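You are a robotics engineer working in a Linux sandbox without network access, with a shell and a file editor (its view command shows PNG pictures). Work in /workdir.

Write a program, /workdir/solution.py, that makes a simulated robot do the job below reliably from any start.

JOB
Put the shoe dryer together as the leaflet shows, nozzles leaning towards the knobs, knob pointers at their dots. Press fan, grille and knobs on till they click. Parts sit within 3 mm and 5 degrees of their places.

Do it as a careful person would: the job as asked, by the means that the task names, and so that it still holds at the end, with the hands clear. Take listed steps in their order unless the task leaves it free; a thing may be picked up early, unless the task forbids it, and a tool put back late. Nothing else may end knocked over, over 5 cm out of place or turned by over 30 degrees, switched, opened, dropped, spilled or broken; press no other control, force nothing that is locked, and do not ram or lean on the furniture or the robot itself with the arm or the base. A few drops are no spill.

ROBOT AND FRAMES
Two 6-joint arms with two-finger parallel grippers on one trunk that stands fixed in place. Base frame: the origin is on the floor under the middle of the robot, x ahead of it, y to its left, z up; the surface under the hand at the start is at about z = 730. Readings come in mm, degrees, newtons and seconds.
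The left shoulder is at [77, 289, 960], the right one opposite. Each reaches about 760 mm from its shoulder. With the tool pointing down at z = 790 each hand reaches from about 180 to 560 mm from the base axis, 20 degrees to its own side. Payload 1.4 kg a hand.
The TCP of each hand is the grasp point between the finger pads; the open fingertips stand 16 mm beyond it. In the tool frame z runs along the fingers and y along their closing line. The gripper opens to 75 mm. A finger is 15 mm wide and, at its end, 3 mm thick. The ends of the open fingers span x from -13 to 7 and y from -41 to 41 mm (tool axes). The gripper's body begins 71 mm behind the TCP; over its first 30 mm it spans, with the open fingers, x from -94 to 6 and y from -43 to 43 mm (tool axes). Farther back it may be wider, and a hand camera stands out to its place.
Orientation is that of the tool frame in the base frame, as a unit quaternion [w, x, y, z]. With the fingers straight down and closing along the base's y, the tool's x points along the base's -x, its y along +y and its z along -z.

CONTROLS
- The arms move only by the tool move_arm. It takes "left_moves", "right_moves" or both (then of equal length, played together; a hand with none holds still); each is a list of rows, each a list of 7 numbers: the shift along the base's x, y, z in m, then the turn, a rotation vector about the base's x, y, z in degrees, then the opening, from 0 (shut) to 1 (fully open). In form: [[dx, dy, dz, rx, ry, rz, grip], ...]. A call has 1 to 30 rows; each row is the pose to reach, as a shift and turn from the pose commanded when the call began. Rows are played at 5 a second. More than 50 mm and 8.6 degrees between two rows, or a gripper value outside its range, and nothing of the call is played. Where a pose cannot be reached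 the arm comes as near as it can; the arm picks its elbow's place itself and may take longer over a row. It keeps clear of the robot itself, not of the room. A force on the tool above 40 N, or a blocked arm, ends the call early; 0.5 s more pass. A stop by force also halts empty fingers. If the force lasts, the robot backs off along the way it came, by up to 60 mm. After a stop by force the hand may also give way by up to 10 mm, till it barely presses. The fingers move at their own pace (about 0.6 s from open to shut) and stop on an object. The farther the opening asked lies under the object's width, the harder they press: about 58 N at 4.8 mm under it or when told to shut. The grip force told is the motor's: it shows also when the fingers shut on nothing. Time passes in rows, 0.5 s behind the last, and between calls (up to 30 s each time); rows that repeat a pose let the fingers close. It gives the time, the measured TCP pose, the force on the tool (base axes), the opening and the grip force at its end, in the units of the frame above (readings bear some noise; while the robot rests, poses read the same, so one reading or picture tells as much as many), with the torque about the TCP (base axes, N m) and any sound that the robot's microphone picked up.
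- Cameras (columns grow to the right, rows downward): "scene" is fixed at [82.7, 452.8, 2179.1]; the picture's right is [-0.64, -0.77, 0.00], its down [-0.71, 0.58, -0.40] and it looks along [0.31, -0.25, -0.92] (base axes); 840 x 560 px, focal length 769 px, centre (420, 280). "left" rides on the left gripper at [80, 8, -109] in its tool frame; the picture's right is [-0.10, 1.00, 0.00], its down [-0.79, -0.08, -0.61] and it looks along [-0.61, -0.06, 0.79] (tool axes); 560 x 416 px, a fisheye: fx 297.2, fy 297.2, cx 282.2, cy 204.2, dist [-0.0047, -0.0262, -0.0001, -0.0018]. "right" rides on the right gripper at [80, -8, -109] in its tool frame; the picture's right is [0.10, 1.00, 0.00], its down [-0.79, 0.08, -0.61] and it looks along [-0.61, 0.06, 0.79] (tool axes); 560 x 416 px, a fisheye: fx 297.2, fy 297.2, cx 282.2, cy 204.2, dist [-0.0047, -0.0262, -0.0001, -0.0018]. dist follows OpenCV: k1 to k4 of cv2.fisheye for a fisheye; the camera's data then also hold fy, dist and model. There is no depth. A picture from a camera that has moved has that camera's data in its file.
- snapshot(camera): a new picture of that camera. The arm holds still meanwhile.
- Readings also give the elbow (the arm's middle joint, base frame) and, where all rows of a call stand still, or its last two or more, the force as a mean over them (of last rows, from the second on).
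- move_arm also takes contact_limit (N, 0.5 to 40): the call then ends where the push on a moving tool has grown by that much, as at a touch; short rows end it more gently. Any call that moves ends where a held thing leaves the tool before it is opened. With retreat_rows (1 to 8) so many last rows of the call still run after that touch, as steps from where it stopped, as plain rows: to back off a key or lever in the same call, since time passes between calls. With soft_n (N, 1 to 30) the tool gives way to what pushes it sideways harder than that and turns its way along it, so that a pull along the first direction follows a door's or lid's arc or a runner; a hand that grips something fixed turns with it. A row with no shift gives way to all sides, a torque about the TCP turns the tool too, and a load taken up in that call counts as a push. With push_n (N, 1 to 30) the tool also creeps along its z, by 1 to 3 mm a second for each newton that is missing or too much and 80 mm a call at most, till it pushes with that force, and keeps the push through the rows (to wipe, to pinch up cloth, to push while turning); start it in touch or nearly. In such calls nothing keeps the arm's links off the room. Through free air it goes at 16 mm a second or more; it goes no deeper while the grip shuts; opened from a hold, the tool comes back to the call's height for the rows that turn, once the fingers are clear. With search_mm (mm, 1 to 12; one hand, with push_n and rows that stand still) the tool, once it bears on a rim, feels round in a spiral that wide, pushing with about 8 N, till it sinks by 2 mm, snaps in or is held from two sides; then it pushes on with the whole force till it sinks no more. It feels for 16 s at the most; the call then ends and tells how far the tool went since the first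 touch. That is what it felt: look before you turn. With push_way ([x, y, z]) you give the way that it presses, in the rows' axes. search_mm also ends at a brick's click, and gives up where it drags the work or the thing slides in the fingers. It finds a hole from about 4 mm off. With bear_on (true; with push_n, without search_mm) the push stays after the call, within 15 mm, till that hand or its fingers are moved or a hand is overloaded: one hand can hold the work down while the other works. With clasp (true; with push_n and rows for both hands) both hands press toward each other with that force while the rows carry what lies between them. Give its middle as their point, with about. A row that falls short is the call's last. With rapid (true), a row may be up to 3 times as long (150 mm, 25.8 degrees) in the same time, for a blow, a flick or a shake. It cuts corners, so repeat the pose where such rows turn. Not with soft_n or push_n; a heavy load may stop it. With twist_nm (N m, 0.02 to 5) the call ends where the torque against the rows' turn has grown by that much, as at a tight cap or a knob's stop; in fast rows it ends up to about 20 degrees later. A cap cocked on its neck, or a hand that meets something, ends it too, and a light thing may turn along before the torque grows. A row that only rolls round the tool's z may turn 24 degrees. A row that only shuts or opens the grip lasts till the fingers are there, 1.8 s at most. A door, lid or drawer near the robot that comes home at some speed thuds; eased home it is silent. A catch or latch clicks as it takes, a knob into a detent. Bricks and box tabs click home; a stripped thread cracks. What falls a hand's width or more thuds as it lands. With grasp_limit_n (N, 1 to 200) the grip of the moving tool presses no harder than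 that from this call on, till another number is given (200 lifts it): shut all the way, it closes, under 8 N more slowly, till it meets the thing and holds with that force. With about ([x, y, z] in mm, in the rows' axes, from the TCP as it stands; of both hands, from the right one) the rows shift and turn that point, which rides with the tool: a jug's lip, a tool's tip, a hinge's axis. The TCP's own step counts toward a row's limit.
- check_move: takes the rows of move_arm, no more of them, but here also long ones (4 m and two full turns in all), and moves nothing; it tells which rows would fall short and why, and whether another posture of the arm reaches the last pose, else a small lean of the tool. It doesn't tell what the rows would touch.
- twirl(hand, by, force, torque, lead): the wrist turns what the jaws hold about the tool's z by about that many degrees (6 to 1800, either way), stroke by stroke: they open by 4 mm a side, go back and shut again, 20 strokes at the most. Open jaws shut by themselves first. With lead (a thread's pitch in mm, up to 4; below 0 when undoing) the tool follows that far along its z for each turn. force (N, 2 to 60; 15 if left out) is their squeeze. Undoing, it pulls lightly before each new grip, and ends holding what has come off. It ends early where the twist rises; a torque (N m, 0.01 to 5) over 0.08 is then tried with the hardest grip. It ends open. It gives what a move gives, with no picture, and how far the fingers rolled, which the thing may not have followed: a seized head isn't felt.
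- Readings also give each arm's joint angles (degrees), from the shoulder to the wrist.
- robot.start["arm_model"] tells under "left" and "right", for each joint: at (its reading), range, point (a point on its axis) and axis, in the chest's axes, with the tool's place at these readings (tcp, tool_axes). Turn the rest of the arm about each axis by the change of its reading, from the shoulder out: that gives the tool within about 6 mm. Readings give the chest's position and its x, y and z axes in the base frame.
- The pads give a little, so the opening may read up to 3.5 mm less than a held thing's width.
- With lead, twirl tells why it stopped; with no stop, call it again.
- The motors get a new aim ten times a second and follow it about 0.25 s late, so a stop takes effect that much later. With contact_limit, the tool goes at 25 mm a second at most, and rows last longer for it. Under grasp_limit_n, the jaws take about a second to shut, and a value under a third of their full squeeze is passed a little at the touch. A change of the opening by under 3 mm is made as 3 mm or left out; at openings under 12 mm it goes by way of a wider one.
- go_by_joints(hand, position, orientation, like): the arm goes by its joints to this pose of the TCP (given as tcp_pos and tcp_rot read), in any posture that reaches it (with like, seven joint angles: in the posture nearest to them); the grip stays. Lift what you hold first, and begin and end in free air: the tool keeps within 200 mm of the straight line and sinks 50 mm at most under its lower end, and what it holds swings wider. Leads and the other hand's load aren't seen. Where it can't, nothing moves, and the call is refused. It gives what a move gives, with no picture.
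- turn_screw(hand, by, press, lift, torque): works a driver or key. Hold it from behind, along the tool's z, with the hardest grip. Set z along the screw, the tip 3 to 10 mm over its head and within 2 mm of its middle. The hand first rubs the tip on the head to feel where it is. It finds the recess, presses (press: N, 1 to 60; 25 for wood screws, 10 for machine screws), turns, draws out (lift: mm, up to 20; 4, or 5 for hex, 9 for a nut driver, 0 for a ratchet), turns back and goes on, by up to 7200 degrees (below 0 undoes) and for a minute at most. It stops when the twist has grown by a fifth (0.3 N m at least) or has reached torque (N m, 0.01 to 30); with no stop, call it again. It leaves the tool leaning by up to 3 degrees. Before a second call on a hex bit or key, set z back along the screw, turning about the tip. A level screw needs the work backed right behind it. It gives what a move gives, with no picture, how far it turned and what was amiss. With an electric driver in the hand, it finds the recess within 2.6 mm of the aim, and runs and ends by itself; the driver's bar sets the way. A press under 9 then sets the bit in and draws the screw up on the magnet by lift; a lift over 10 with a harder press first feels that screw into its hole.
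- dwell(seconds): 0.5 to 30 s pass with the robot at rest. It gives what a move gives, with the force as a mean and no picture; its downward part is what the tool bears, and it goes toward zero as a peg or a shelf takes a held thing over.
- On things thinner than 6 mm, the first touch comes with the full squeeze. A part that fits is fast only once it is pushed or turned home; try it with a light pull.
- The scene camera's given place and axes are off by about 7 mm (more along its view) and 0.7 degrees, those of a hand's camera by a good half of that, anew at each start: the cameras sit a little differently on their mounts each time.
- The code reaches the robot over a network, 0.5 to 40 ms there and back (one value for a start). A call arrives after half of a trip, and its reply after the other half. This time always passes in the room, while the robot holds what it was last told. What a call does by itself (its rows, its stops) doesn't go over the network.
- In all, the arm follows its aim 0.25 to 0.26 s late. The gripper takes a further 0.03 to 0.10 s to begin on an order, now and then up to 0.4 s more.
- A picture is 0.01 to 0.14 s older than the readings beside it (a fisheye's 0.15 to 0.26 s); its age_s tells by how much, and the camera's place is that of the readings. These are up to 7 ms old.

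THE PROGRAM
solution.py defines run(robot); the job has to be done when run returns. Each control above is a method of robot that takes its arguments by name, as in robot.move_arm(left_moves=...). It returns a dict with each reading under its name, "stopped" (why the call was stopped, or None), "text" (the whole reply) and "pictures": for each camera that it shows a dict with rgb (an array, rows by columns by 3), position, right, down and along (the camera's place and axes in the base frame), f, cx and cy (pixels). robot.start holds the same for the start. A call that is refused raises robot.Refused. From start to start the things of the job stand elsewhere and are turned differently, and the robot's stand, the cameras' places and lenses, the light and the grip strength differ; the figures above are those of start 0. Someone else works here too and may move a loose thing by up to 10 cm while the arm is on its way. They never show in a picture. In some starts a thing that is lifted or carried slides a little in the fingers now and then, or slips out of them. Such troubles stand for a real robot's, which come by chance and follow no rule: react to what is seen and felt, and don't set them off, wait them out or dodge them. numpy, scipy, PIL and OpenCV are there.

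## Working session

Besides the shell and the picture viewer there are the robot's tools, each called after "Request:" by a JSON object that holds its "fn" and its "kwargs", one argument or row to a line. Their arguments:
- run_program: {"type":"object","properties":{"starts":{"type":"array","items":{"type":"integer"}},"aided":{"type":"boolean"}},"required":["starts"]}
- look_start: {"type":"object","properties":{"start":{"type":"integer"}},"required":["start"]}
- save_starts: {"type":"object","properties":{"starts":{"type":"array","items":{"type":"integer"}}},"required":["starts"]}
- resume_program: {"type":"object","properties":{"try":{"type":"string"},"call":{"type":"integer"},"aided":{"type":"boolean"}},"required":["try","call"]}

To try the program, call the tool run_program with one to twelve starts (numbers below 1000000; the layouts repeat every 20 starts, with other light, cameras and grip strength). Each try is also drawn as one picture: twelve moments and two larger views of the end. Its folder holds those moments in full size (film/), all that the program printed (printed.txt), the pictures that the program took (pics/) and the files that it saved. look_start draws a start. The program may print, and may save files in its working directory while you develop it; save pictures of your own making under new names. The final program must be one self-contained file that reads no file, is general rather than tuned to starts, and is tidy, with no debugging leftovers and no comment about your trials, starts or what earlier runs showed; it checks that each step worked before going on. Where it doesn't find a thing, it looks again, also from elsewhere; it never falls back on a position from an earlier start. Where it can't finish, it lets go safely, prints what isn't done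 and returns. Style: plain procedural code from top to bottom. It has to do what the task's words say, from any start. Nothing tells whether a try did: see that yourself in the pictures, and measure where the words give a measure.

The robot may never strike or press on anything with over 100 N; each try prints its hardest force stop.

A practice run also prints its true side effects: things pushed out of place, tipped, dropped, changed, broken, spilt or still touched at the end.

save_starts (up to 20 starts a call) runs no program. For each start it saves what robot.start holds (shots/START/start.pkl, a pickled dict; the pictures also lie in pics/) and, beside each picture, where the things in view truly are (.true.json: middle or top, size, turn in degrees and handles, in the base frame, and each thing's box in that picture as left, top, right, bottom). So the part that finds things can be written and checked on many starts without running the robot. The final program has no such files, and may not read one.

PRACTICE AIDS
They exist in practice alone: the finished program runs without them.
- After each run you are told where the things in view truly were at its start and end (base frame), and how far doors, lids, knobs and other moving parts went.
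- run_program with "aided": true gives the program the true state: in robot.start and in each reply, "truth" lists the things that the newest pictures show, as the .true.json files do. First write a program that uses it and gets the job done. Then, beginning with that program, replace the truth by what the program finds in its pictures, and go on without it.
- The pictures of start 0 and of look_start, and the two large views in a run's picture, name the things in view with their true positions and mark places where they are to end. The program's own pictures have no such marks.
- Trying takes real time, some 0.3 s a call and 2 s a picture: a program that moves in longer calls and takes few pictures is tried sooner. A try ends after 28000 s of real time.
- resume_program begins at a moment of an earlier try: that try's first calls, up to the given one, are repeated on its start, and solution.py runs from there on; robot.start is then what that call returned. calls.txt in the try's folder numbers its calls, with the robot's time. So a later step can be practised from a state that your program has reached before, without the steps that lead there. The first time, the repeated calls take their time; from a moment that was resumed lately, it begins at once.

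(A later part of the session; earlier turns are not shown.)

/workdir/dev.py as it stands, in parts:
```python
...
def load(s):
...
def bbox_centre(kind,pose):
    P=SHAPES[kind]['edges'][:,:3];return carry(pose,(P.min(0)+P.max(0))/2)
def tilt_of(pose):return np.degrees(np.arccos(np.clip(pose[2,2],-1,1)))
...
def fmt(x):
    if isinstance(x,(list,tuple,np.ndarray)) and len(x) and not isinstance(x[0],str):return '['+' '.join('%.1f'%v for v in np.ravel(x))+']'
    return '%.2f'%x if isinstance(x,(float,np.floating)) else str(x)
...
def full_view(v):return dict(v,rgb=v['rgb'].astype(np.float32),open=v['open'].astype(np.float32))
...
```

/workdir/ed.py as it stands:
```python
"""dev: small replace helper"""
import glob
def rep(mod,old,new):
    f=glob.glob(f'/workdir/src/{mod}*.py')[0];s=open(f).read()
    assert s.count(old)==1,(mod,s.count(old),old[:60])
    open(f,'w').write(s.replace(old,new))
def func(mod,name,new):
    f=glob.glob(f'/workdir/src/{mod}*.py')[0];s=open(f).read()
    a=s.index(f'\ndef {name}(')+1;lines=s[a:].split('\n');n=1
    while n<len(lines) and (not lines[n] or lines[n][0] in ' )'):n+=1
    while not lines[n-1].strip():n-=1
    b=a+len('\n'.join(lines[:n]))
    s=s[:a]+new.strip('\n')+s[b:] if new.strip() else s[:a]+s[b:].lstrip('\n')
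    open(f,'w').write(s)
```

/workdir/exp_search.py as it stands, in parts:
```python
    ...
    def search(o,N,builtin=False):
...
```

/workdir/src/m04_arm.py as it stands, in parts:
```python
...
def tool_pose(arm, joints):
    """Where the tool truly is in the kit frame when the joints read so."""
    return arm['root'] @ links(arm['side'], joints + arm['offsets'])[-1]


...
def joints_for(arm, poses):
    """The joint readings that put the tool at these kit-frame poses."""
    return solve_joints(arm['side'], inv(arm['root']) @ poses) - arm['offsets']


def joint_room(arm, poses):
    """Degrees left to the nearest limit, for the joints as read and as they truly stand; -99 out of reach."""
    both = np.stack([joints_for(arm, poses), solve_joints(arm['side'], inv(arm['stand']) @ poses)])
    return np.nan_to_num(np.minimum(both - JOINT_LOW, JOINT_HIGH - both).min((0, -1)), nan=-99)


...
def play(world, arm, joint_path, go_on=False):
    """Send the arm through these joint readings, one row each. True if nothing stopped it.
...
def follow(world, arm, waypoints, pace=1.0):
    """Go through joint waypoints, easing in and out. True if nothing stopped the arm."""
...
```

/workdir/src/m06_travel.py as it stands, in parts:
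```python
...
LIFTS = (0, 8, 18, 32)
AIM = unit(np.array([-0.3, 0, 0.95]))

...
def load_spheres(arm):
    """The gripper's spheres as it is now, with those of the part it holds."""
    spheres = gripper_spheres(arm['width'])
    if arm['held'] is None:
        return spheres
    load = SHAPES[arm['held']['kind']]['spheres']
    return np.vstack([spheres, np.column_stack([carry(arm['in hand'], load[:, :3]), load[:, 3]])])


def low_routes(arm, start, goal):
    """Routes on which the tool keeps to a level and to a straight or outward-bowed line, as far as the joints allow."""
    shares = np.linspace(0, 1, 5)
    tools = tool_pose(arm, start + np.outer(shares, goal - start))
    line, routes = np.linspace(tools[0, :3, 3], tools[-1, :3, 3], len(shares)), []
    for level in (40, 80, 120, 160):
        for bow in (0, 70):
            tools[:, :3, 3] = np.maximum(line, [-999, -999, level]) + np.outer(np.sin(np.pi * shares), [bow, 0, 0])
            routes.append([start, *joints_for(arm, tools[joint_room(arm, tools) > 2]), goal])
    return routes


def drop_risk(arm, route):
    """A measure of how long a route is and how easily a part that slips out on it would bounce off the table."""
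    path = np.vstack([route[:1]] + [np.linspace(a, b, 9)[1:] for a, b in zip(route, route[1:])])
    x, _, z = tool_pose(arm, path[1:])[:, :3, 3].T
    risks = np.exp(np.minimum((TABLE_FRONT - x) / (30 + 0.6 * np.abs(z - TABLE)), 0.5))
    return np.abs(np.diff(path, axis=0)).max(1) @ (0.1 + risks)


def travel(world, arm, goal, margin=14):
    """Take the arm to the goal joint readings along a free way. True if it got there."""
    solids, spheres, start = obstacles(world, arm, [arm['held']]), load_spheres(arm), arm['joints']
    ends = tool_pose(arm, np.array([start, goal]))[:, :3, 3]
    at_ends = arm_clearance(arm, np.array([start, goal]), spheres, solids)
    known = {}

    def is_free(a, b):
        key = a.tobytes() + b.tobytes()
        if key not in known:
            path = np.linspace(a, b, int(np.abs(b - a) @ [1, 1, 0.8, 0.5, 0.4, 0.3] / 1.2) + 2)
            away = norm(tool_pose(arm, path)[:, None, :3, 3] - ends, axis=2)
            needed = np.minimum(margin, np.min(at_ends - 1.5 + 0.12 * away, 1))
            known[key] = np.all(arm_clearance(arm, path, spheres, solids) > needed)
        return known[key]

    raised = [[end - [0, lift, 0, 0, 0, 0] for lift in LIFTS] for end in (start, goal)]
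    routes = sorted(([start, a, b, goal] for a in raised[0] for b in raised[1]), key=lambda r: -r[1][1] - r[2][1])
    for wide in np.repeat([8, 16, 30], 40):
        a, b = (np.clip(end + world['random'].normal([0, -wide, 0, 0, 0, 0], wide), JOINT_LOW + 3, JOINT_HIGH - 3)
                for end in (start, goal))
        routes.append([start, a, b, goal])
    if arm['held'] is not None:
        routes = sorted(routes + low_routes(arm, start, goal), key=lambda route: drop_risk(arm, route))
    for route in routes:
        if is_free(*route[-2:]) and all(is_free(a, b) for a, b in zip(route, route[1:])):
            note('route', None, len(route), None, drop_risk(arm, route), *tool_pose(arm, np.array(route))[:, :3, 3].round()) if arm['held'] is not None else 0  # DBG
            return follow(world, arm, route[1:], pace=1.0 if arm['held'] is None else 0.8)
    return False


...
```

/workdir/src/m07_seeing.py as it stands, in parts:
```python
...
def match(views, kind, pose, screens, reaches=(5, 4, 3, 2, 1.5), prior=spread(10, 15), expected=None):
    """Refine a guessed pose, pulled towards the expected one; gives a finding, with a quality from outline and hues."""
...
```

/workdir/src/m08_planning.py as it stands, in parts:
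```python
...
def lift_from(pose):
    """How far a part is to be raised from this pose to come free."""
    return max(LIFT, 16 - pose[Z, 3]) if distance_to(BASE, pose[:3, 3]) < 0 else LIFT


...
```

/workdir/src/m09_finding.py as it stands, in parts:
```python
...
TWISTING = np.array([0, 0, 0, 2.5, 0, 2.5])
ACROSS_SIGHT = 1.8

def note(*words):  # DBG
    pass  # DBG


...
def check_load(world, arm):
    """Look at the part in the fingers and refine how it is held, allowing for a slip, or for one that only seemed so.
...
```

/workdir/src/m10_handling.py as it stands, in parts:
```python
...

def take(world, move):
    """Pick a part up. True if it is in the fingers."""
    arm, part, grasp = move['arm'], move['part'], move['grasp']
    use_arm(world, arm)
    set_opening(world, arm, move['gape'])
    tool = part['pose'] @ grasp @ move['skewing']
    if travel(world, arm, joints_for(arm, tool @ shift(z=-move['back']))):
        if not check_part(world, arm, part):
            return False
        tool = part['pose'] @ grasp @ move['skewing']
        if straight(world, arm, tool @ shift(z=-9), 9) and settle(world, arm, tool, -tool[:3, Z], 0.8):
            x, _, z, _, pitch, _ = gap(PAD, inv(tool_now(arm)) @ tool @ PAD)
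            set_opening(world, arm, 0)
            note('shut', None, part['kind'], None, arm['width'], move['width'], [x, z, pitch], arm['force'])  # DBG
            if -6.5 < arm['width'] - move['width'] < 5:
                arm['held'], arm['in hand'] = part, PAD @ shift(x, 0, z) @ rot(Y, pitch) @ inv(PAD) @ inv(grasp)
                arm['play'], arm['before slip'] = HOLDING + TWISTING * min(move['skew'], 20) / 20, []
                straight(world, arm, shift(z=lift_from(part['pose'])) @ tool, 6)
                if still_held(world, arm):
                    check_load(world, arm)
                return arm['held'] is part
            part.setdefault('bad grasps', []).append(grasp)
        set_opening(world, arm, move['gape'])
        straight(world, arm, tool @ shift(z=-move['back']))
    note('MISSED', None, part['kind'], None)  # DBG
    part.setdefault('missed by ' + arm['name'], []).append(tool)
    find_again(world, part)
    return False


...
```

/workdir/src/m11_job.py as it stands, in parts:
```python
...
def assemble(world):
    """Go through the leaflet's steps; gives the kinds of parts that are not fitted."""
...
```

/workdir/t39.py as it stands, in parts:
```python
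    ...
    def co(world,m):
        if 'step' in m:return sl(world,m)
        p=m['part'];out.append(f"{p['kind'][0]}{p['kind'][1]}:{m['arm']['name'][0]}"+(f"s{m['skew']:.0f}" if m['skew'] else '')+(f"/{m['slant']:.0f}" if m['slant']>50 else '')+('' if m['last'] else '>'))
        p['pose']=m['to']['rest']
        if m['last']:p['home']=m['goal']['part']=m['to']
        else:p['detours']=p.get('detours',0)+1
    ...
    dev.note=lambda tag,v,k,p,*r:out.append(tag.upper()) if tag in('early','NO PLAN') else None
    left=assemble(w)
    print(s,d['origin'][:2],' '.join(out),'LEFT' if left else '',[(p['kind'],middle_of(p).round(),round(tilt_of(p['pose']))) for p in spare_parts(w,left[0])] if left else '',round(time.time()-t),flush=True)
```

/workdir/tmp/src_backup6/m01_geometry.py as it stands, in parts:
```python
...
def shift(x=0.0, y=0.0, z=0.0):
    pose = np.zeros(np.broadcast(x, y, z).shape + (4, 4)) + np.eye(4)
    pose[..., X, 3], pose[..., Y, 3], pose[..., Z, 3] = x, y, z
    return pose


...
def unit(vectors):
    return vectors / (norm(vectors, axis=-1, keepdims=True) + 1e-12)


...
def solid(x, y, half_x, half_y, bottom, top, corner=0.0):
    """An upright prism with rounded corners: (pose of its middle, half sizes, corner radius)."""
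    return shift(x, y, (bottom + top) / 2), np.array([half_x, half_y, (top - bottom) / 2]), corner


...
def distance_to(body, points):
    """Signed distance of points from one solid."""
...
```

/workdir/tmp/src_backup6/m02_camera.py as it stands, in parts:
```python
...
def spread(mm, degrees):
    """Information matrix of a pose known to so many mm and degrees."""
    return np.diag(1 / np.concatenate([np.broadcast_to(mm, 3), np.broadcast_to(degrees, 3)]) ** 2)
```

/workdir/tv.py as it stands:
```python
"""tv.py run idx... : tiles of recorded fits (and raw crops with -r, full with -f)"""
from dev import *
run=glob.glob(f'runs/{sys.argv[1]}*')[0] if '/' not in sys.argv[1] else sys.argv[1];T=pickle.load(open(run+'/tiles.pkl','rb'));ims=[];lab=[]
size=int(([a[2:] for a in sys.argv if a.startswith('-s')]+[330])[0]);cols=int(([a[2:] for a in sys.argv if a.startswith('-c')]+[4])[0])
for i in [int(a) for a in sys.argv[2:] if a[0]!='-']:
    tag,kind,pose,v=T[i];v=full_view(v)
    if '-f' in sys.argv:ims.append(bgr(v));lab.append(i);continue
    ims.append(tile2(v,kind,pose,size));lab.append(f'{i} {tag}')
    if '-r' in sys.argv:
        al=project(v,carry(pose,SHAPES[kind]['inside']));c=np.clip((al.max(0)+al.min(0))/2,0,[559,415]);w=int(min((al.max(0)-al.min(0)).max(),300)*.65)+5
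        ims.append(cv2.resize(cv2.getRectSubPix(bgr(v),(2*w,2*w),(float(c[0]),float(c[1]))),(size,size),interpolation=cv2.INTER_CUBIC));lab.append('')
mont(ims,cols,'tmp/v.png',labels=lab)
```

```bash
cd /workdir; cat > tmp/e64.py <<'E'
from ed import *
rep('m06',"AIM = unit(","IN_REACH = solid(15, 0, 15 - TABLE_FRONT, 480, -999, 999)\nAIM = unit(")
func('m06','low_routes','''
def level_routes(arm, start, goal):
    """Routes on which the tool keeps to a level and to a straight line, as far as the joints allow."""
    shares = np.linspace(0, 1, 5)
    tools = tool_pose(arm, start + np.outer(shares, goal - start))
    line, routes = np.linspace(tools[0, :3, 3], tools[-1, :3, 3], len(shares)), []
    for level in range(60, 261, 40):
        tools[:, :3, 3] = np.maximum(line, [-999, -999, level])
        routes.append([start, *joints_for(arm, tools[joint_room(arm, tools) > 2]), goal])
    return routes
''')
func('m06','drop_risk','''
def drop_risk(arm, route):
    """How long a route takes, weighted by how easily a part that slips out on it would bounce out of reach."""
    path = np.vstack([route[:1]] + [np.linspace(a, b, 7)[1:] for a, b in zip(route, route[1:])])
    points = tool_pose(arm, path)[:, :3, 3]
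    times = np.maximum(np.abs(np.diff(path, axis=0)).max(1) / 9, norm(np.diff(points, axis=0), axis=1) / 42)
    heights = np.maximum(points[1:, Z], 60) - TABLE
    return times @ ((heights / 350) ** 2 + np.exp(np.minimum(distance_to(IN_REACH, points[1:]) / (20 + 0.45 * heights), 0.5)))


def lowered(arm, route, is_free, random):
    """The route, bent bit by bit towards the least risk for a carried part."""
    route = route[:1] + [point for a, b in zip(route, route[1:]) if np.any(a != b)
                         for point in np.linspace(a, b, int(np.abs(b - a).max() / 20) + 2)[1:]]
    for _ in range(60 * (len(route) - 2)):
        k = random.integers(1, len(route) - 1)
        joints = route[k] + random.random() * ((route[k - 1] + route[k + 1]) / 2 - route[k]) + random.normal(0, 2, 6)
        tool = shift(*random.normal([0, 0, -12], 16)) @ tool_pose(arm, joints)
        way = [route[k - 1], joints_for(arm, tool), route[k + 1]]
        if (joint_room(arm, tool) > 3 and drop_risk(arm, way) < drop_risk(arm, route[k - 1:k + 2]) - 0.01
                and is_free(*way[:2], 8) and is_free(*way[1:], 8)):
            route[k] = way[1]
    return route
''')
rep('m06','''    def is_free(a, b):
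        key = a.tobytes() + b.tobytes()
''','''    def is_free(a, b, more=0):
        key = a.tobytes(), b.tobytes(), more
''')
rep('m06',"needed = np.minimum(margin, np.min(at_ends - 1.5 + 0.12 * away, 1))","needed = np.minimum(margin + more, np.min(at_ends - 1.5 + (0.12 + more / 100) * away, 1))")
rep('m06',"routes + low_routes(arm","routes + level_routes(arm")
rep('m06','''            note('route', None, len(route), None, drop_risk(arm, route), *tool_pose(arm, np.array(route))[:, :3, 3].round()) if arm['held'] is not None else 0  # DBG
            return follow(world, arm, route[1:], pace=1.0 if arm['held'] is None else 0.8)
''','''            if arm['held'] is None:
                return follow(world, arm, route[1:])
            risk, top = drop_risk(arm, route), tool_pose(arm, np.array(route))[:, Z, 3].max()  # DBG
            route = lowered(arm, route, is_free, world['random'])
            note('route', None, len(route), None, risk, drop_risk(arm, route), top, tool_pose(arm, np.array(route))[:, Z, 3].max(), ends[0], ends[1])  # DBG
            return follow(world, arm, route[1:], pace=0.8)
''')
E
PYTHONPATH=. python3 tmp/e64.py
python3 - <<'E'
s=open('/workdir/t39.py').read()
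s=s.replace("        p['pose']=m['to']['rest']\n","""        a=m['arm'];a['held']=p;a['in hand']=inv(m['grasp']);a['width']=m['width'];a['joints']=joints_for(a,shift(z=lift_from(p['pose']))@p['pose']@m['grasp']@m['skewing']);sp=m['to']
        t1=time.time();ok=travel(world,a,joints_for(a,shift(z=max(lift_from(sp['pose']),sp['depth']+18))@sp['pose']@m['grasp']));print('  ',ok,'%.1f s'%(time.time()-t1));a['held']=None
        p['pose']=m['to']['rest']
""").replace("    left=assemble(w)","    dev.follow=lambda *a,**k:True;dev.note=lambda tag,v,k,p,*r:print(k,*[fmt(x) for x in r],end='') if tag=='route' else None\n    left=assemble(w)")
open('/workdir/t65.py','w').write(s)
E
timeout 500 python3 t65.py 14 > tmp/o1.txt & timeout 500 python3 t65.py 13 > tmp/o2.txt; wait; cat tmp/o1.txt tmp/o2.txt
```

```text
4 3.25 3.36 118.70 118.70 [-208.4 -188.1 3.7] [17.5 2.0 48.0]   True 0.9 s
6 3.39 2.69 93.54 78.63 [-107.3 -363.2 -5.2] [13.1 0.0 42.2]   True 2.0 s
8 3.73 3.96 56.65 58.78 [-160.9 157.1 3.5] [16.8 0.0 56.7]   True 1.5 s
6 3.91 3.06 133.35 109.77 [-161.0 381.5 22.9] [17.0 62.3 66.7]   True 1.5 s
7 3.03 2.50 107.12 89.11 [-134.2 45.6 23.9] [17.0 -67.2 68.1]   True 1.3 s
9 5.36 3.70 54.81 70.25 [-177.0 63.0 -3.9] [-58.5 30.5 54.8]   True 1.3 s
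5 2.10 1.70 55.00 61.03 [-129.9 -8.3 -3.7] [-57.0 -32.0 55.0]   True 0.5 s
5 5.49 3.05 148.96 127.08 [126.0 389.1 55.5] [38.1 98.0 111.1]   True 1.6 s
8 9.69 6.15 140.00 146.81 [141.8 299.5 0.6] [-156.5 -197.2 9.1]   True 3.1 s
5 3.95 3.86 42.51 20.06 [-65.4 493.7 -5.4] [-165.9 185.5 6.3]   True 0.4 s
10 9.11 4.73 140.00 131.50 [-170.9 216.4 3.5] [33.4 -98.0 106.4]   True 2.8 s
7 6.29 4.15 187.48 164.92 [115.4 171.0 73.2] [-49.0 101.5 117.1]   True 2.0 s
9 7.01 4.53 164.03 120.18 [-141.6 -260.9 7.5] [-49.0 -113.6 106.4]   True 2.5 s
8 3.76 2.83 180.00 192.62 [-15.3 194.6 48.2] [39.5 98.0 175.1]   True 0.8 s
8 12.57 5.85 237.08 148.63 [144.3 122.2 -0.3] [-167.5 119.3 9.8]   True 3.5 s
10 9.39 7.21 193.40 154.98 [-164.5 102.1 7.5] [49.0 -113.6 144.9]   True 2.7 s
6 16.91 13.64 225.18 217.91 [145.5 -138.8 38.6] [-103.2 195.8 24.9]   True 3.4 s
10 13.59 7.61 293.86 237.28 [-119.6 207.0 -0.9] [27.2 102.5 237.3]   True 2.0 s
7 3.50 2.48 92.88 52.09 [30.6 -175.5 38.8] [-156.4 -257.4 19.1]   True 1.8 s
12 12.41 6.60 195.50 195.50 [-153.0 -243.0 0.7] [49.0 -104.1 195.5]   True 2.3 s
8 6.11 4.17 153.15 122.85 [154.7 -315.9 41.1] [-161.2 -290.7 11.1]   True 2.0 s
8 12.27 7.91 227.09 184.43 [-159.6 -294.6 -0.9] [-70.8 102.5 177.3]   True 2.5 s
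7 6.61 3.79 183.90 179.81 [-21.6 -271.2 39.1] [-60.2 -98.0 167.3]   True 1.3 s
14 [499.  41.] fa:l du:r gr:l ca:l ca:r he:l ti:l lo:l lo:l/115> lo:l/105> lo:l/55 lo:l lo:r/55 sh:l sh:ls30/110> sh:r/55 no:rs15> no:l/55 no:r> no:r/60 no:r/68> no:l/55 no:r   114
6 2.25 2.31 47.96 63.80 [-139.8 -172.9 6.1] [18.4 -1.5 48.0]   True 0.8 s
7 3.92 3.34 71.75 89.10 [-156.3 -368.6 -3.9] [18.0 -0.8 43.2]   True 1.7 s
13 8.79 5.91 92.40 77.73 [-133.3 191.6 3.3] [22.1 4.0 56.7]   True 3.4 s
5 3.55 1.99 172.98 136.48 [-12.6 164.8 26.1] [17.0 62.1 70.5]   True 1.1 s
7 5.76 4.07 112.30 111.28 [-130.2 379.4 23.6] [17.0 -48.8 68.1]   True 2.6 s
7 2.91 2.47 75.04 70.38 [-162.8 120.1 -4.3] [-58.5 30.5 54.8]   True 0.9 s
6 3.46 2.45 54.81 60.45 [-187.3 -30.0 -3.9] [-59.1 -32.6 54.8]   True 0.4 s
4 2.74 1.75 142.09 127.37 [111.0 229.4 74.0] [49.0 101.5 117.1]   True 0.5 s
11 11.34 8.04 60.00 66.16 [-89.4 510.7 -4.1] [-167.1 -180.5 7.5]   True 1.5 s
12 9.00 6.54 167.31 115.72 [-167.5 -186.8 7.5] [49.0 -113.6 106.4]   True 3.1 s
5 2.87 2.38 121.45 122.91 [-51.5 210.5 74.9] [-49.6 98.0 118.0]   True 0.9 s
7 4.97 2.93 71.21 67.64 [153.1 312.8 -7.4] [-165.3 208.5 5.1]   True 1.5 s
7 6.83 4.64 161.65 133.85 [-164.6 143.1 3.5] [-64.6 -98.0 106.4]   True 1.5 s
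8 3.54 2.95 180.00 180.00 [25.0 213.8 47.0] [41.0 98.0 175.9]   True 0.8 s
8 12.45 8.09 180.00 180.12 [-191.9 265.7 41.6] [49.0 -112.6 170.9]   True 2.2 s
6 14.26 9.70 264.78 235.89 [151.6 -130.5 15.3] [-72.3 172.1 23.9]   True 3.0 s
11 13.45 6.94 237.28 237.28 [-116.6 212.8 -0.9] [27.2 102.5 237.3]   True 2.0 s
7 7.33 4.76 232.19 232.19 [-46.1 -285.7 37.0] [38.2 -98.0 225.0]   True 1.1 s
11 10.20 7.05 140.00 140.60 [206.0 -371.6 -11.7] [-161.1 -68.2 -1.4]   True 3.1 s
12 12.69 7.35 180.00 170.19 [-167.2 -32.1 7.8] [-4.0 345.0 44.1]   True 3.8 s
6 4.12 4.04 203.21 203.21 [-17.2 345.0 40.3] [-60.2 98.0 167.3]   True 0.9 s
8 3.97 2.99 180.00 180.36 [-16.7 -214.9 41.0] [-60.2 -98.0 167.3]   True 0.8 s
13 [449.  -9.] fa:r du:r gr:l ca:l ca:l he:r ti:r lo:l lo:l/125> lo:r/55 lo:l lo:l/115> lo:l/55 sh:l sh:r/50 no:rs15> no:l/55 no:r no:r/110> no:l> no:l no:r   129
```

```bash
cd /workdir; python3 tv.py runs/028_start53 85 86 104 105 -r -s300 -c4; cp tmp/v.png tmp/v1.png;  python3 tv.py runs/028_start56 102 103 113 114 -r -s300 -c4; python3 -c "
import cv2,numpy as np
cv2.imwrite('tmp/v.png',np.vstack([cv2.imread('tmp/v1.png'),cv2.imread('tmp/v.png')]))"; grep -h "#\(84\|85\|86\|87\|103\|104\|105\|106\)$" runs/028_start53/notes.txt; grep -h "#\(98\|99\|100\|101\|102\|103\|112\|113\|114\|115\)$" runs/028_start56/notes.txt
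```

```text
check nozzle [1.3 0.5 -0.3 1.6 -0.6 -0.4] 0.49 0.59 ERR[-0.3 -0.6 0.3] tilt 1/0 #84
load nozzle [1.5 -2.0 1.2 -0.0 -0.2 -0.1] 0.43 0.50  False ERR[-1.6 -3.2 2.5] tilt 1/4 #85
load nozzle [-0.2 -0.1 0.0 -0.1 -0.1 0.1] 0.22 0.29  True ERR[-3.4 -1.7 4.4] tilt 0/4 #86
load nozzle [-0.1 0.1 0.1 -0.1 -0.1 0.1] 0.20 0.30  True ERR[-3.0 -1.3 4.0] tilt 0/4 #87
check nozzle [0.3 0.0 -0.3 0.4 0.1 0.0] 0.50 0.64 ERR[-0.9 -1.0 0.5] tilt 87/87 #103
load nozzle [-0.0 -0.0 -0.0 -0.0 -0.2 0.1] 0.21 0.27  True ERR[1.6 -3.3 -0.5] tilt 87/91 #104
load nozzle [1.5 -0.8 1.1 0.0 -0.0 0.1] 0.24 0.33  True ERR[-1.7 -1.0 -1.0] tilt 0/11 #105
load nozzle [0.2 -0.1 0.5 -0.0 0.5 -0.0] 0.30 0.40  True ERR[-2.4 -0.5 -1.1] tilt 0/10 #106
check nozzle [0.6 -0.1 -0.0 -0.3 -0.4 -0.3] 0.53 0.64 ERR[0.5 -1.4 0.4] tilt 87/87 #98
load nozzle [0.9 1.0 0.3 0.0 -1.0 0.2] 0.21 0.28  True ERR[1.9 -0.6 -0.8] tilt 88/88 #99
load nozzle [-0.3 -0.5 -0.3 0.1 -0.6 0.2] 0.37 0.45  True ERR[-1.4 -1.0 -0.5] tilt 2/3 #100
load nozzle [0.7 0.6 -0.7 -0.1 -0.6 0.2] 0.33 0.38  True ERR[-0.2 -0.8 -0.0] tilt 1/2 #101
load nozzle [-0.5 -0.7 0.1 -0.0 0.3 -0.3] 0.26 0.30  True ERR[-1.2 -4.5 6.2] tilt 1/3 #102
load nozzle [-0.0 -0.2 0.1 -0.0 0.0 0.1] 0.26 0.32  True ERR[-2.3 -4.4 5.2] tilt 0/2 #103
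check nozzle [-0.4 -0.2 0.5 0.2 1.2 -0.0] 0.58 0.77 ERR[-0.5 0.8 0.7] tilt 87/87 #112
load nozzle [-2.7 -1.0 -1.8 -0.1 -0.1 0.1] 0.23 0.32  True ERR[1.3 5.0 -0.7] tilt 88/89 #113
load nozzle [0.1 -0.2 -0.0 -0.0 -0.0 -0.0] 0.25 0.36  False ERR[-2.9 -0.6 3.9] tilt 1/10 #114
load nozzle [-0.0 0.0 -0.1 -0.1 0.0 0.1] 0.28 0.39  False ERR[-2.4 -0.9 4.0] tilt 0/10 #115
```

View /workdir/tmp/v.png

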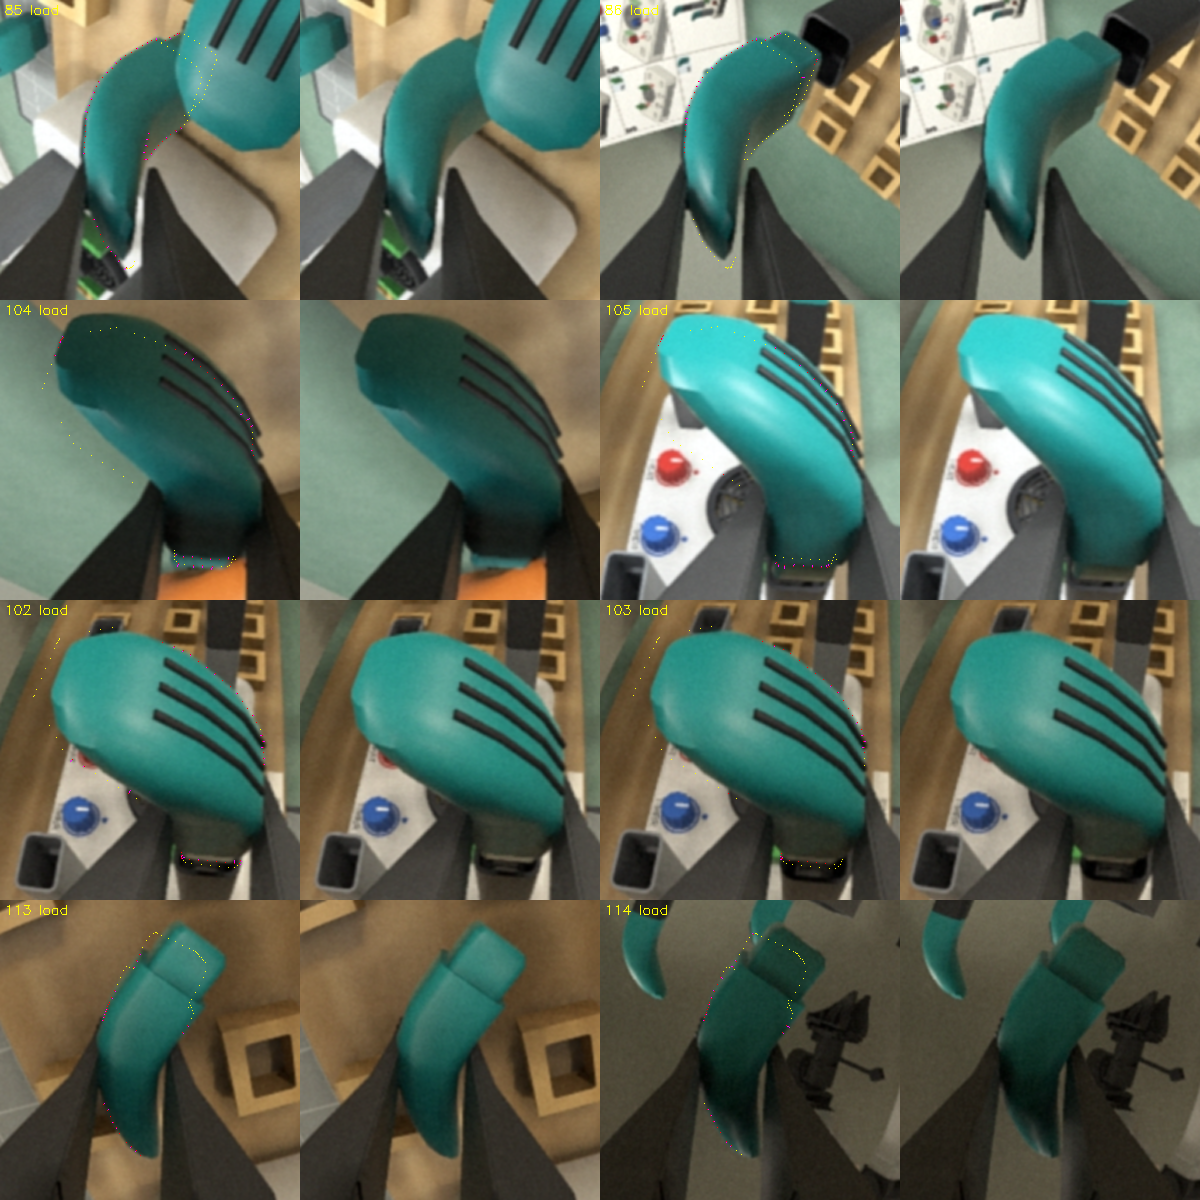

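```bash
cd /workdir; cat > t66.py <<'E'
"""nozzle holds: extract, then evaluate in-hand estimation for several plays"""
from dev import *
import dev,os
if not os.path.exists('tmp/holds.pkl'):
    H=[]
    for run in sorted(glob.glob('runs/02[78]_*/tiles.pkl')):
        T=pickle.load(open(run,'rb'));w=pickle.load(open(run[:-9]+'world.pkl','rb'));new=True
        for i,(tag,kind,pose,v) in enumerate(T):
            if tag!='load':new=True;continue
            if kind=='nozzle' and 'truth' in v:
                if new:H.append([]);new=False
                if len(H[-1])<5:H[-1].append((run[5:16],i,pose,v))
        del T
    pickle.dump(H,open('tmp/holds.pkl','wb'))
H=pickle.load(open('tmp/holds.pkl','rb'));dev.note=lambda *a:None
def ev(h,play,verbose=False):
    v0=h[0][3];arm={'in hand':v0['load'][1],'before slip':[],'held':{'kind':'nozzle'}};w={'random':np.random.default_rng(1)};out=[]
    g=inv(v0['load'][1]);across=abs(g[1,1])<0.5
    for k,(run,i,pose,v) in enumerate(h):
        v=full_view(v);tool=v['load'][0];arm['mount']=inv(tool)@v['pose'];arm['held']['pose']=tool@arm['in hand'];arm['play']=play(v['load'][3],across,k)
        dev.look=lambda w,a:v;dev.screens_of=lambda *a:v['load'][2]
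        check_load(w,arm);P=tool@arm['in hand'];f=match([v],'nozzle',P,v['load'][2],(1.5,),spread(.01,.01))
        out.append((norm(bbox_centre('nozzle',P)-v['truth']['c']),abs(tilt_of(P)-v['truth']['tilt']),f['fit']))
    return across,np.array(out)
if __name__=='__main__':
    plays={'old':lambda p,a,k:p,'2.5':lambda p,a,k:HOLDING+TWISTING if a else p,'5':lambda p,a,k:HOLDING+2*TWISTING if a else p,'5+':lambda p,a,k:HOLDING+2*TWISTING+[1,0.5,1,0,2,0] if a else p+.4*TWISTING}
    R={n:[ev(h,p) for h in H] for n,p in plays.items()}
    for j,h in enumerate(H):
        if R['old'][j][0]:print(h[0][0],h[0][1],len(h),*[fmt(R[n][j][1][min(2,len(h)-1)]*[1,1,10]) for n in R])
    for n in R:
        for a in (True,False):
            E=np.vstack([r[1][1:] for r in R[n] if r[0]==a]);print(n,a,len(E),E.mean(0),np.percentile(E,90,0))
E
time python3 t66.py
```

```text
027_start41 86 3 [1.5 0.9 0.2] [2.1 0.5 1.3] [1.9 1.8 1.5] [1.8 0.8 1.9]
027_start41 91 3 [2.5 1.4 2.9] [2.4 0.6 3.8] [2.5 0.6 3.7] [2.6 0.8 3.5]
027_start41 102 3 [1.4 0.6 4.9] [1.2 0.2 5.3] [1.2 0.2 5.3] [1.7 1.2 6.1]
027_start41 119 5 [3.8 2.9 1.9] [4.7 2.3 3.9] [4.7 2.2 3.8] [5.7 1.0 4.4]
027_start41 146 3 [2.4 1.6 2.9] [2.5 0.5 4.2] [2.5 0.4 4.1] [2.5 0.3 4.3]
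027_start49 117 3 [2.7 2.8 2.4] [2.1 0.2 3.6] [2.2 0.2 3.5] [2.1 0.2 3.5]
027_start49 128 3 [2.9 0.5 4.0] [3.0 0.1 4.2] [3.1 0.2 4.3] [1.8 0.0 4.0]
028_start51 94 3 [3.8 3.7 2.2] [2.9 0.1 3.7] [2.8 0.1 3.7] [2.7 0.1 3.7]
028_start53 85 5 [5.2 3.5 1.7] [5.6 1.2 2.7] [5.7 1.0 2.7] [5.2 1.3 2.8]
028_start53 104 3 [2.6 9.4 2.9] [2.6 7.1 3.0] [4.0 9.0 3.0] [3.0 0.4 3.1]
028_start53 116 3 [2.8 3.5 2.5] [1.2 0.1 3.8] [1.2 0.1 3.7] [1.1 0.1 3.9]
028_start54 91 3 [1.6 0.4 3.1] [2.0 1.9 5.4] [2.1 2.3 5.6] [3.3 2.5 6.3]
028_start54 96 3 [3.2 0.0 3.3] [3.3 0.8 3.8] [3.4 0.7 3.9] [2.7 1.0 3.8]
028_start54 107 3 [7.9 0.3 3.5] [0.7 0.3 4.2] [0.7 0.4 4.1] [0.7 0.2 4.2]
028_start56 84 3 [1.1 1.3 3.6] [1.5 1.0 3.9] [1.4 0.5 3.2] [1.4 0.5 3.3]
028_start56 89 3 [3.6 0.1 3.4] [3.3 0.3 3.5] [3.2 0.3 3.6] [5.0 0.3 3.7]
028_start56 94 3 [2.3 2.5 3.1] [1.9 0.3 3.8] [2.0 0.0 4.1] [2.2 0.1 4.2]
028_start56 99 5 [3.3 0.3 3.2] [2.1 0.3 4.1] [5.1 0.1 4.0] [2.3 2.2 3.6]
028_start56 113 3 [4.7 9.6 2.6] [4.7 9.2 1.9] [1.8 0.3 3.2] [1.0 0.9 3.8]
old True 44 [3.29 2.4  0.29] [5.6  3.82 0.36]
old False 62 [1.8  0.8  0.44] [3.2  2.04 0.59]
2.5 True 44 [2.84 1.38 0.36] [4.78 2.31 0.46]
2.5 False 62 [1.8  0.8  0.44] [3.2  2.04 0.59]
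5 True 44 [3.09 1.07 0.37] [5.49 2.25 0.47]
5 False 62 [1.8  0.8  0.44] [3.2  2.04 0.59]
5+ True 44 [2.85 0.9  0.38] [5.19 2.04 0.53]
5+ False 62 [1.71 0.65 0.46] [3.05 1.38 0.59]
real	1m57.938s
user	1m57.113s
sys	0m0.944s
```

```bash
cd /workdir; cat > tmp/e65.py <<'E'
from ed import *
rep('m09',"ACROSS_SIGHT = 1.8","ROCKING = np.array([1, 0.5, 1, 5, 2, 5])\nACROSS_SIGHT = 1.8")
rep('m10',"arm['play'], arm['before slip'] = HOLDING + TWISTING * min(move['skew'], 20) / 20, []","arm['play'], arm['before slip'] = play_in_grip(move), []")
rep('m10','def take(world, move):','''def play_in_grip(move):
    """How far a part may sit off the planned grasp: more if it is taken askew, or if it rocks on a nozzle's bend."""
    rocking = (move['part']['kind'] == 'nozzle') * (1 if abs(move['grasp'][Y, Y]) < 0.5 else 0.2)
    return HOLDING + np.maximum(TWISTING * min(move['skew'], 20) / 20, ROCKING * rocking)


def take(world, move):''')
E
PYTHONPATH=. python3 tmp/e65.py; cat > t67.py <<'E'
from dev import *
for run in sorted(glob.glob('runs/02[78]_*/tiles.pkl')):
    T=pickle.load(open(run,'rb'));N=open(run[:-9]+'notes.txt').read().split('\n');print(run[5:16])
    on=False
    for l in N:
        if l.startswith('MOVE'):
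            on='knob' in l and ' to [-57' in l
            if on:print('  ',l.split()[1],l.split()[3],'slant',l.split('slant')[1].split()[0],end=': ')
        if not on:continue
        m=re.search(r'#(\d+)$',l)
        if m and l.split()[0] in('load','seat'):
            tag,kind,pose,v=T[int(m[1])]
            if 'truth' in v and abs(pose[0,3]+57)<8:
                yaw=np.degrees(np.arctan2(pose[1,0],pose[0,0]));t=v['truth'];tt=[t[k] for k in t if 'turn' in k][0]+90
                print(f"{tag[0]}{yaw:.1f}/{tt:.0f}",end=' ')
                if tag=='seat':print();on=False
        if l.startswith('  press'):print('p%s'%l.split('[')[1].split(']')[0].split()[-1],end=' ')
        if l.startswith('pointer'):print('P',end='')
    del T
E
python3 t67.py
```

```text
027_start41
   heat left slant 0.00: Traceback (most recent call last):
  File "/workdir/t67.py", line 14, in <module>
    yaw=np.degrees(np.arctan2(pose[1,0],pose[0,0]));t=v['truth'];tt=[t[k] for k in t if 'turn' in k][0]+90
                                                                    ~~~~~~~~~~~~~~~~~~~~~~~~~~~~~~~~^^^
IndexError: list index out of range
```

```bash
cd /workdir; ls; ls runs | tail -8; cat t67.py; wc -l src/*.py
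```

```text
__pycache__
ba.py
ba1.py
ba2.py
build.py
cal6.py
dev.py
dyn1.py
e1.py
e2.py
e3.py
ed.py
exp_peck.py
exp_search.py
exp_wall.py
full_run.py
geo1.py
kin1.py
kin2.py
kin3.py
lib0.py
mont.py
pics
rec.py
replay.py
runs
shape1.py
shape2.py
shape3.py
shots
sil.py
sm.py
solution.py
src
start0
stub.py
survey_run.py
t1.py
t10.py
t11.py
t12.py
t13.py
t14.py
t15.py
t16.py
t17.py
t18.py
t19.py
t2.py
t20.py
t21.py
t22.py
t23.py
t24.py
t25.py
t26.py
t27.py
t28.py
t29.py
t3.py
t30.py
t31.py
t32.py
t33.py
t34.py
t35.py
t36.py
t37.py
t38.py
t39.py
t4.py
t40.py
t41.py
t42.py
t43.py
t44.py
t45.py
t46.py
t47.py
t48.py
t49.py
t5.py
t50.py
t51.py
t52.py
t53.py
t54.py
t55.py
t56.py
t57.py
t58.py
t59.py
t6.py
t60.py
t61.py
t62.py
t63.py
t64.py
t65.py
t66.py
t67.py
t7.py
t8.py
t9.py
tmp
tv.py
027_start43
027_start47
027_start48
027_start49
028_start51
028_start53
028_start54
028_start56
from dev import *
for run in sorted(glob.glob('runs/02[78]_*/tiles.pkl')):
    T=pickle.load(open(run,'rb'));N=open(run[:-9]+'notes.txt').read().split('\n');print(run[5:16])
    on=False
    for l in N:
        if l.startswith('MOVE'):
            on='knob' in l and ' to [-57' in l
            if on:print('  ',l.split()[1],l.split()[3],'slant',l.split('slant')[1].split()[0],end=': ')
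        if not on:continue
        m=re.search(r'#(\d+)$',l)
        if m and l.split()[0] in('load','seat'):
            tag,kind,pose,v=T[int(m[1])]
            if 'truth' in v and abs(pose[0,3]+57)<8:
                yaw=np.degrees(np.arctan2(pose[1,0],pose[0,0]));t=v['truth'];tt=[t[k] for k in t if 'turn' in k][0]+90
                print(f"{tag[0]}{yaw:.1f}/{tt:.0f}",end=' ')
                if tag=='seat':print();on=False
        if l.startswith('  press'):print('p%s'%l.split('[')[1].split(']')[0].split()[-1],end=' ')
        if l.startswith('pointer'):print('P',end='')
    del T
    99 src/m01_geometry.py
   101 src/m02_camera.py
   113 src/m03_kit.py
   261 src/m04_arm.py
   120 src/m05_shapes.py
   260 src/m06_travel.py
   383 src/m07_seeing.py
   399 src/m08_planning.py
   272 src/m09_finding.py
   264 src/m10_handling.py
   161 src/m11_job.py
  2433 total
```

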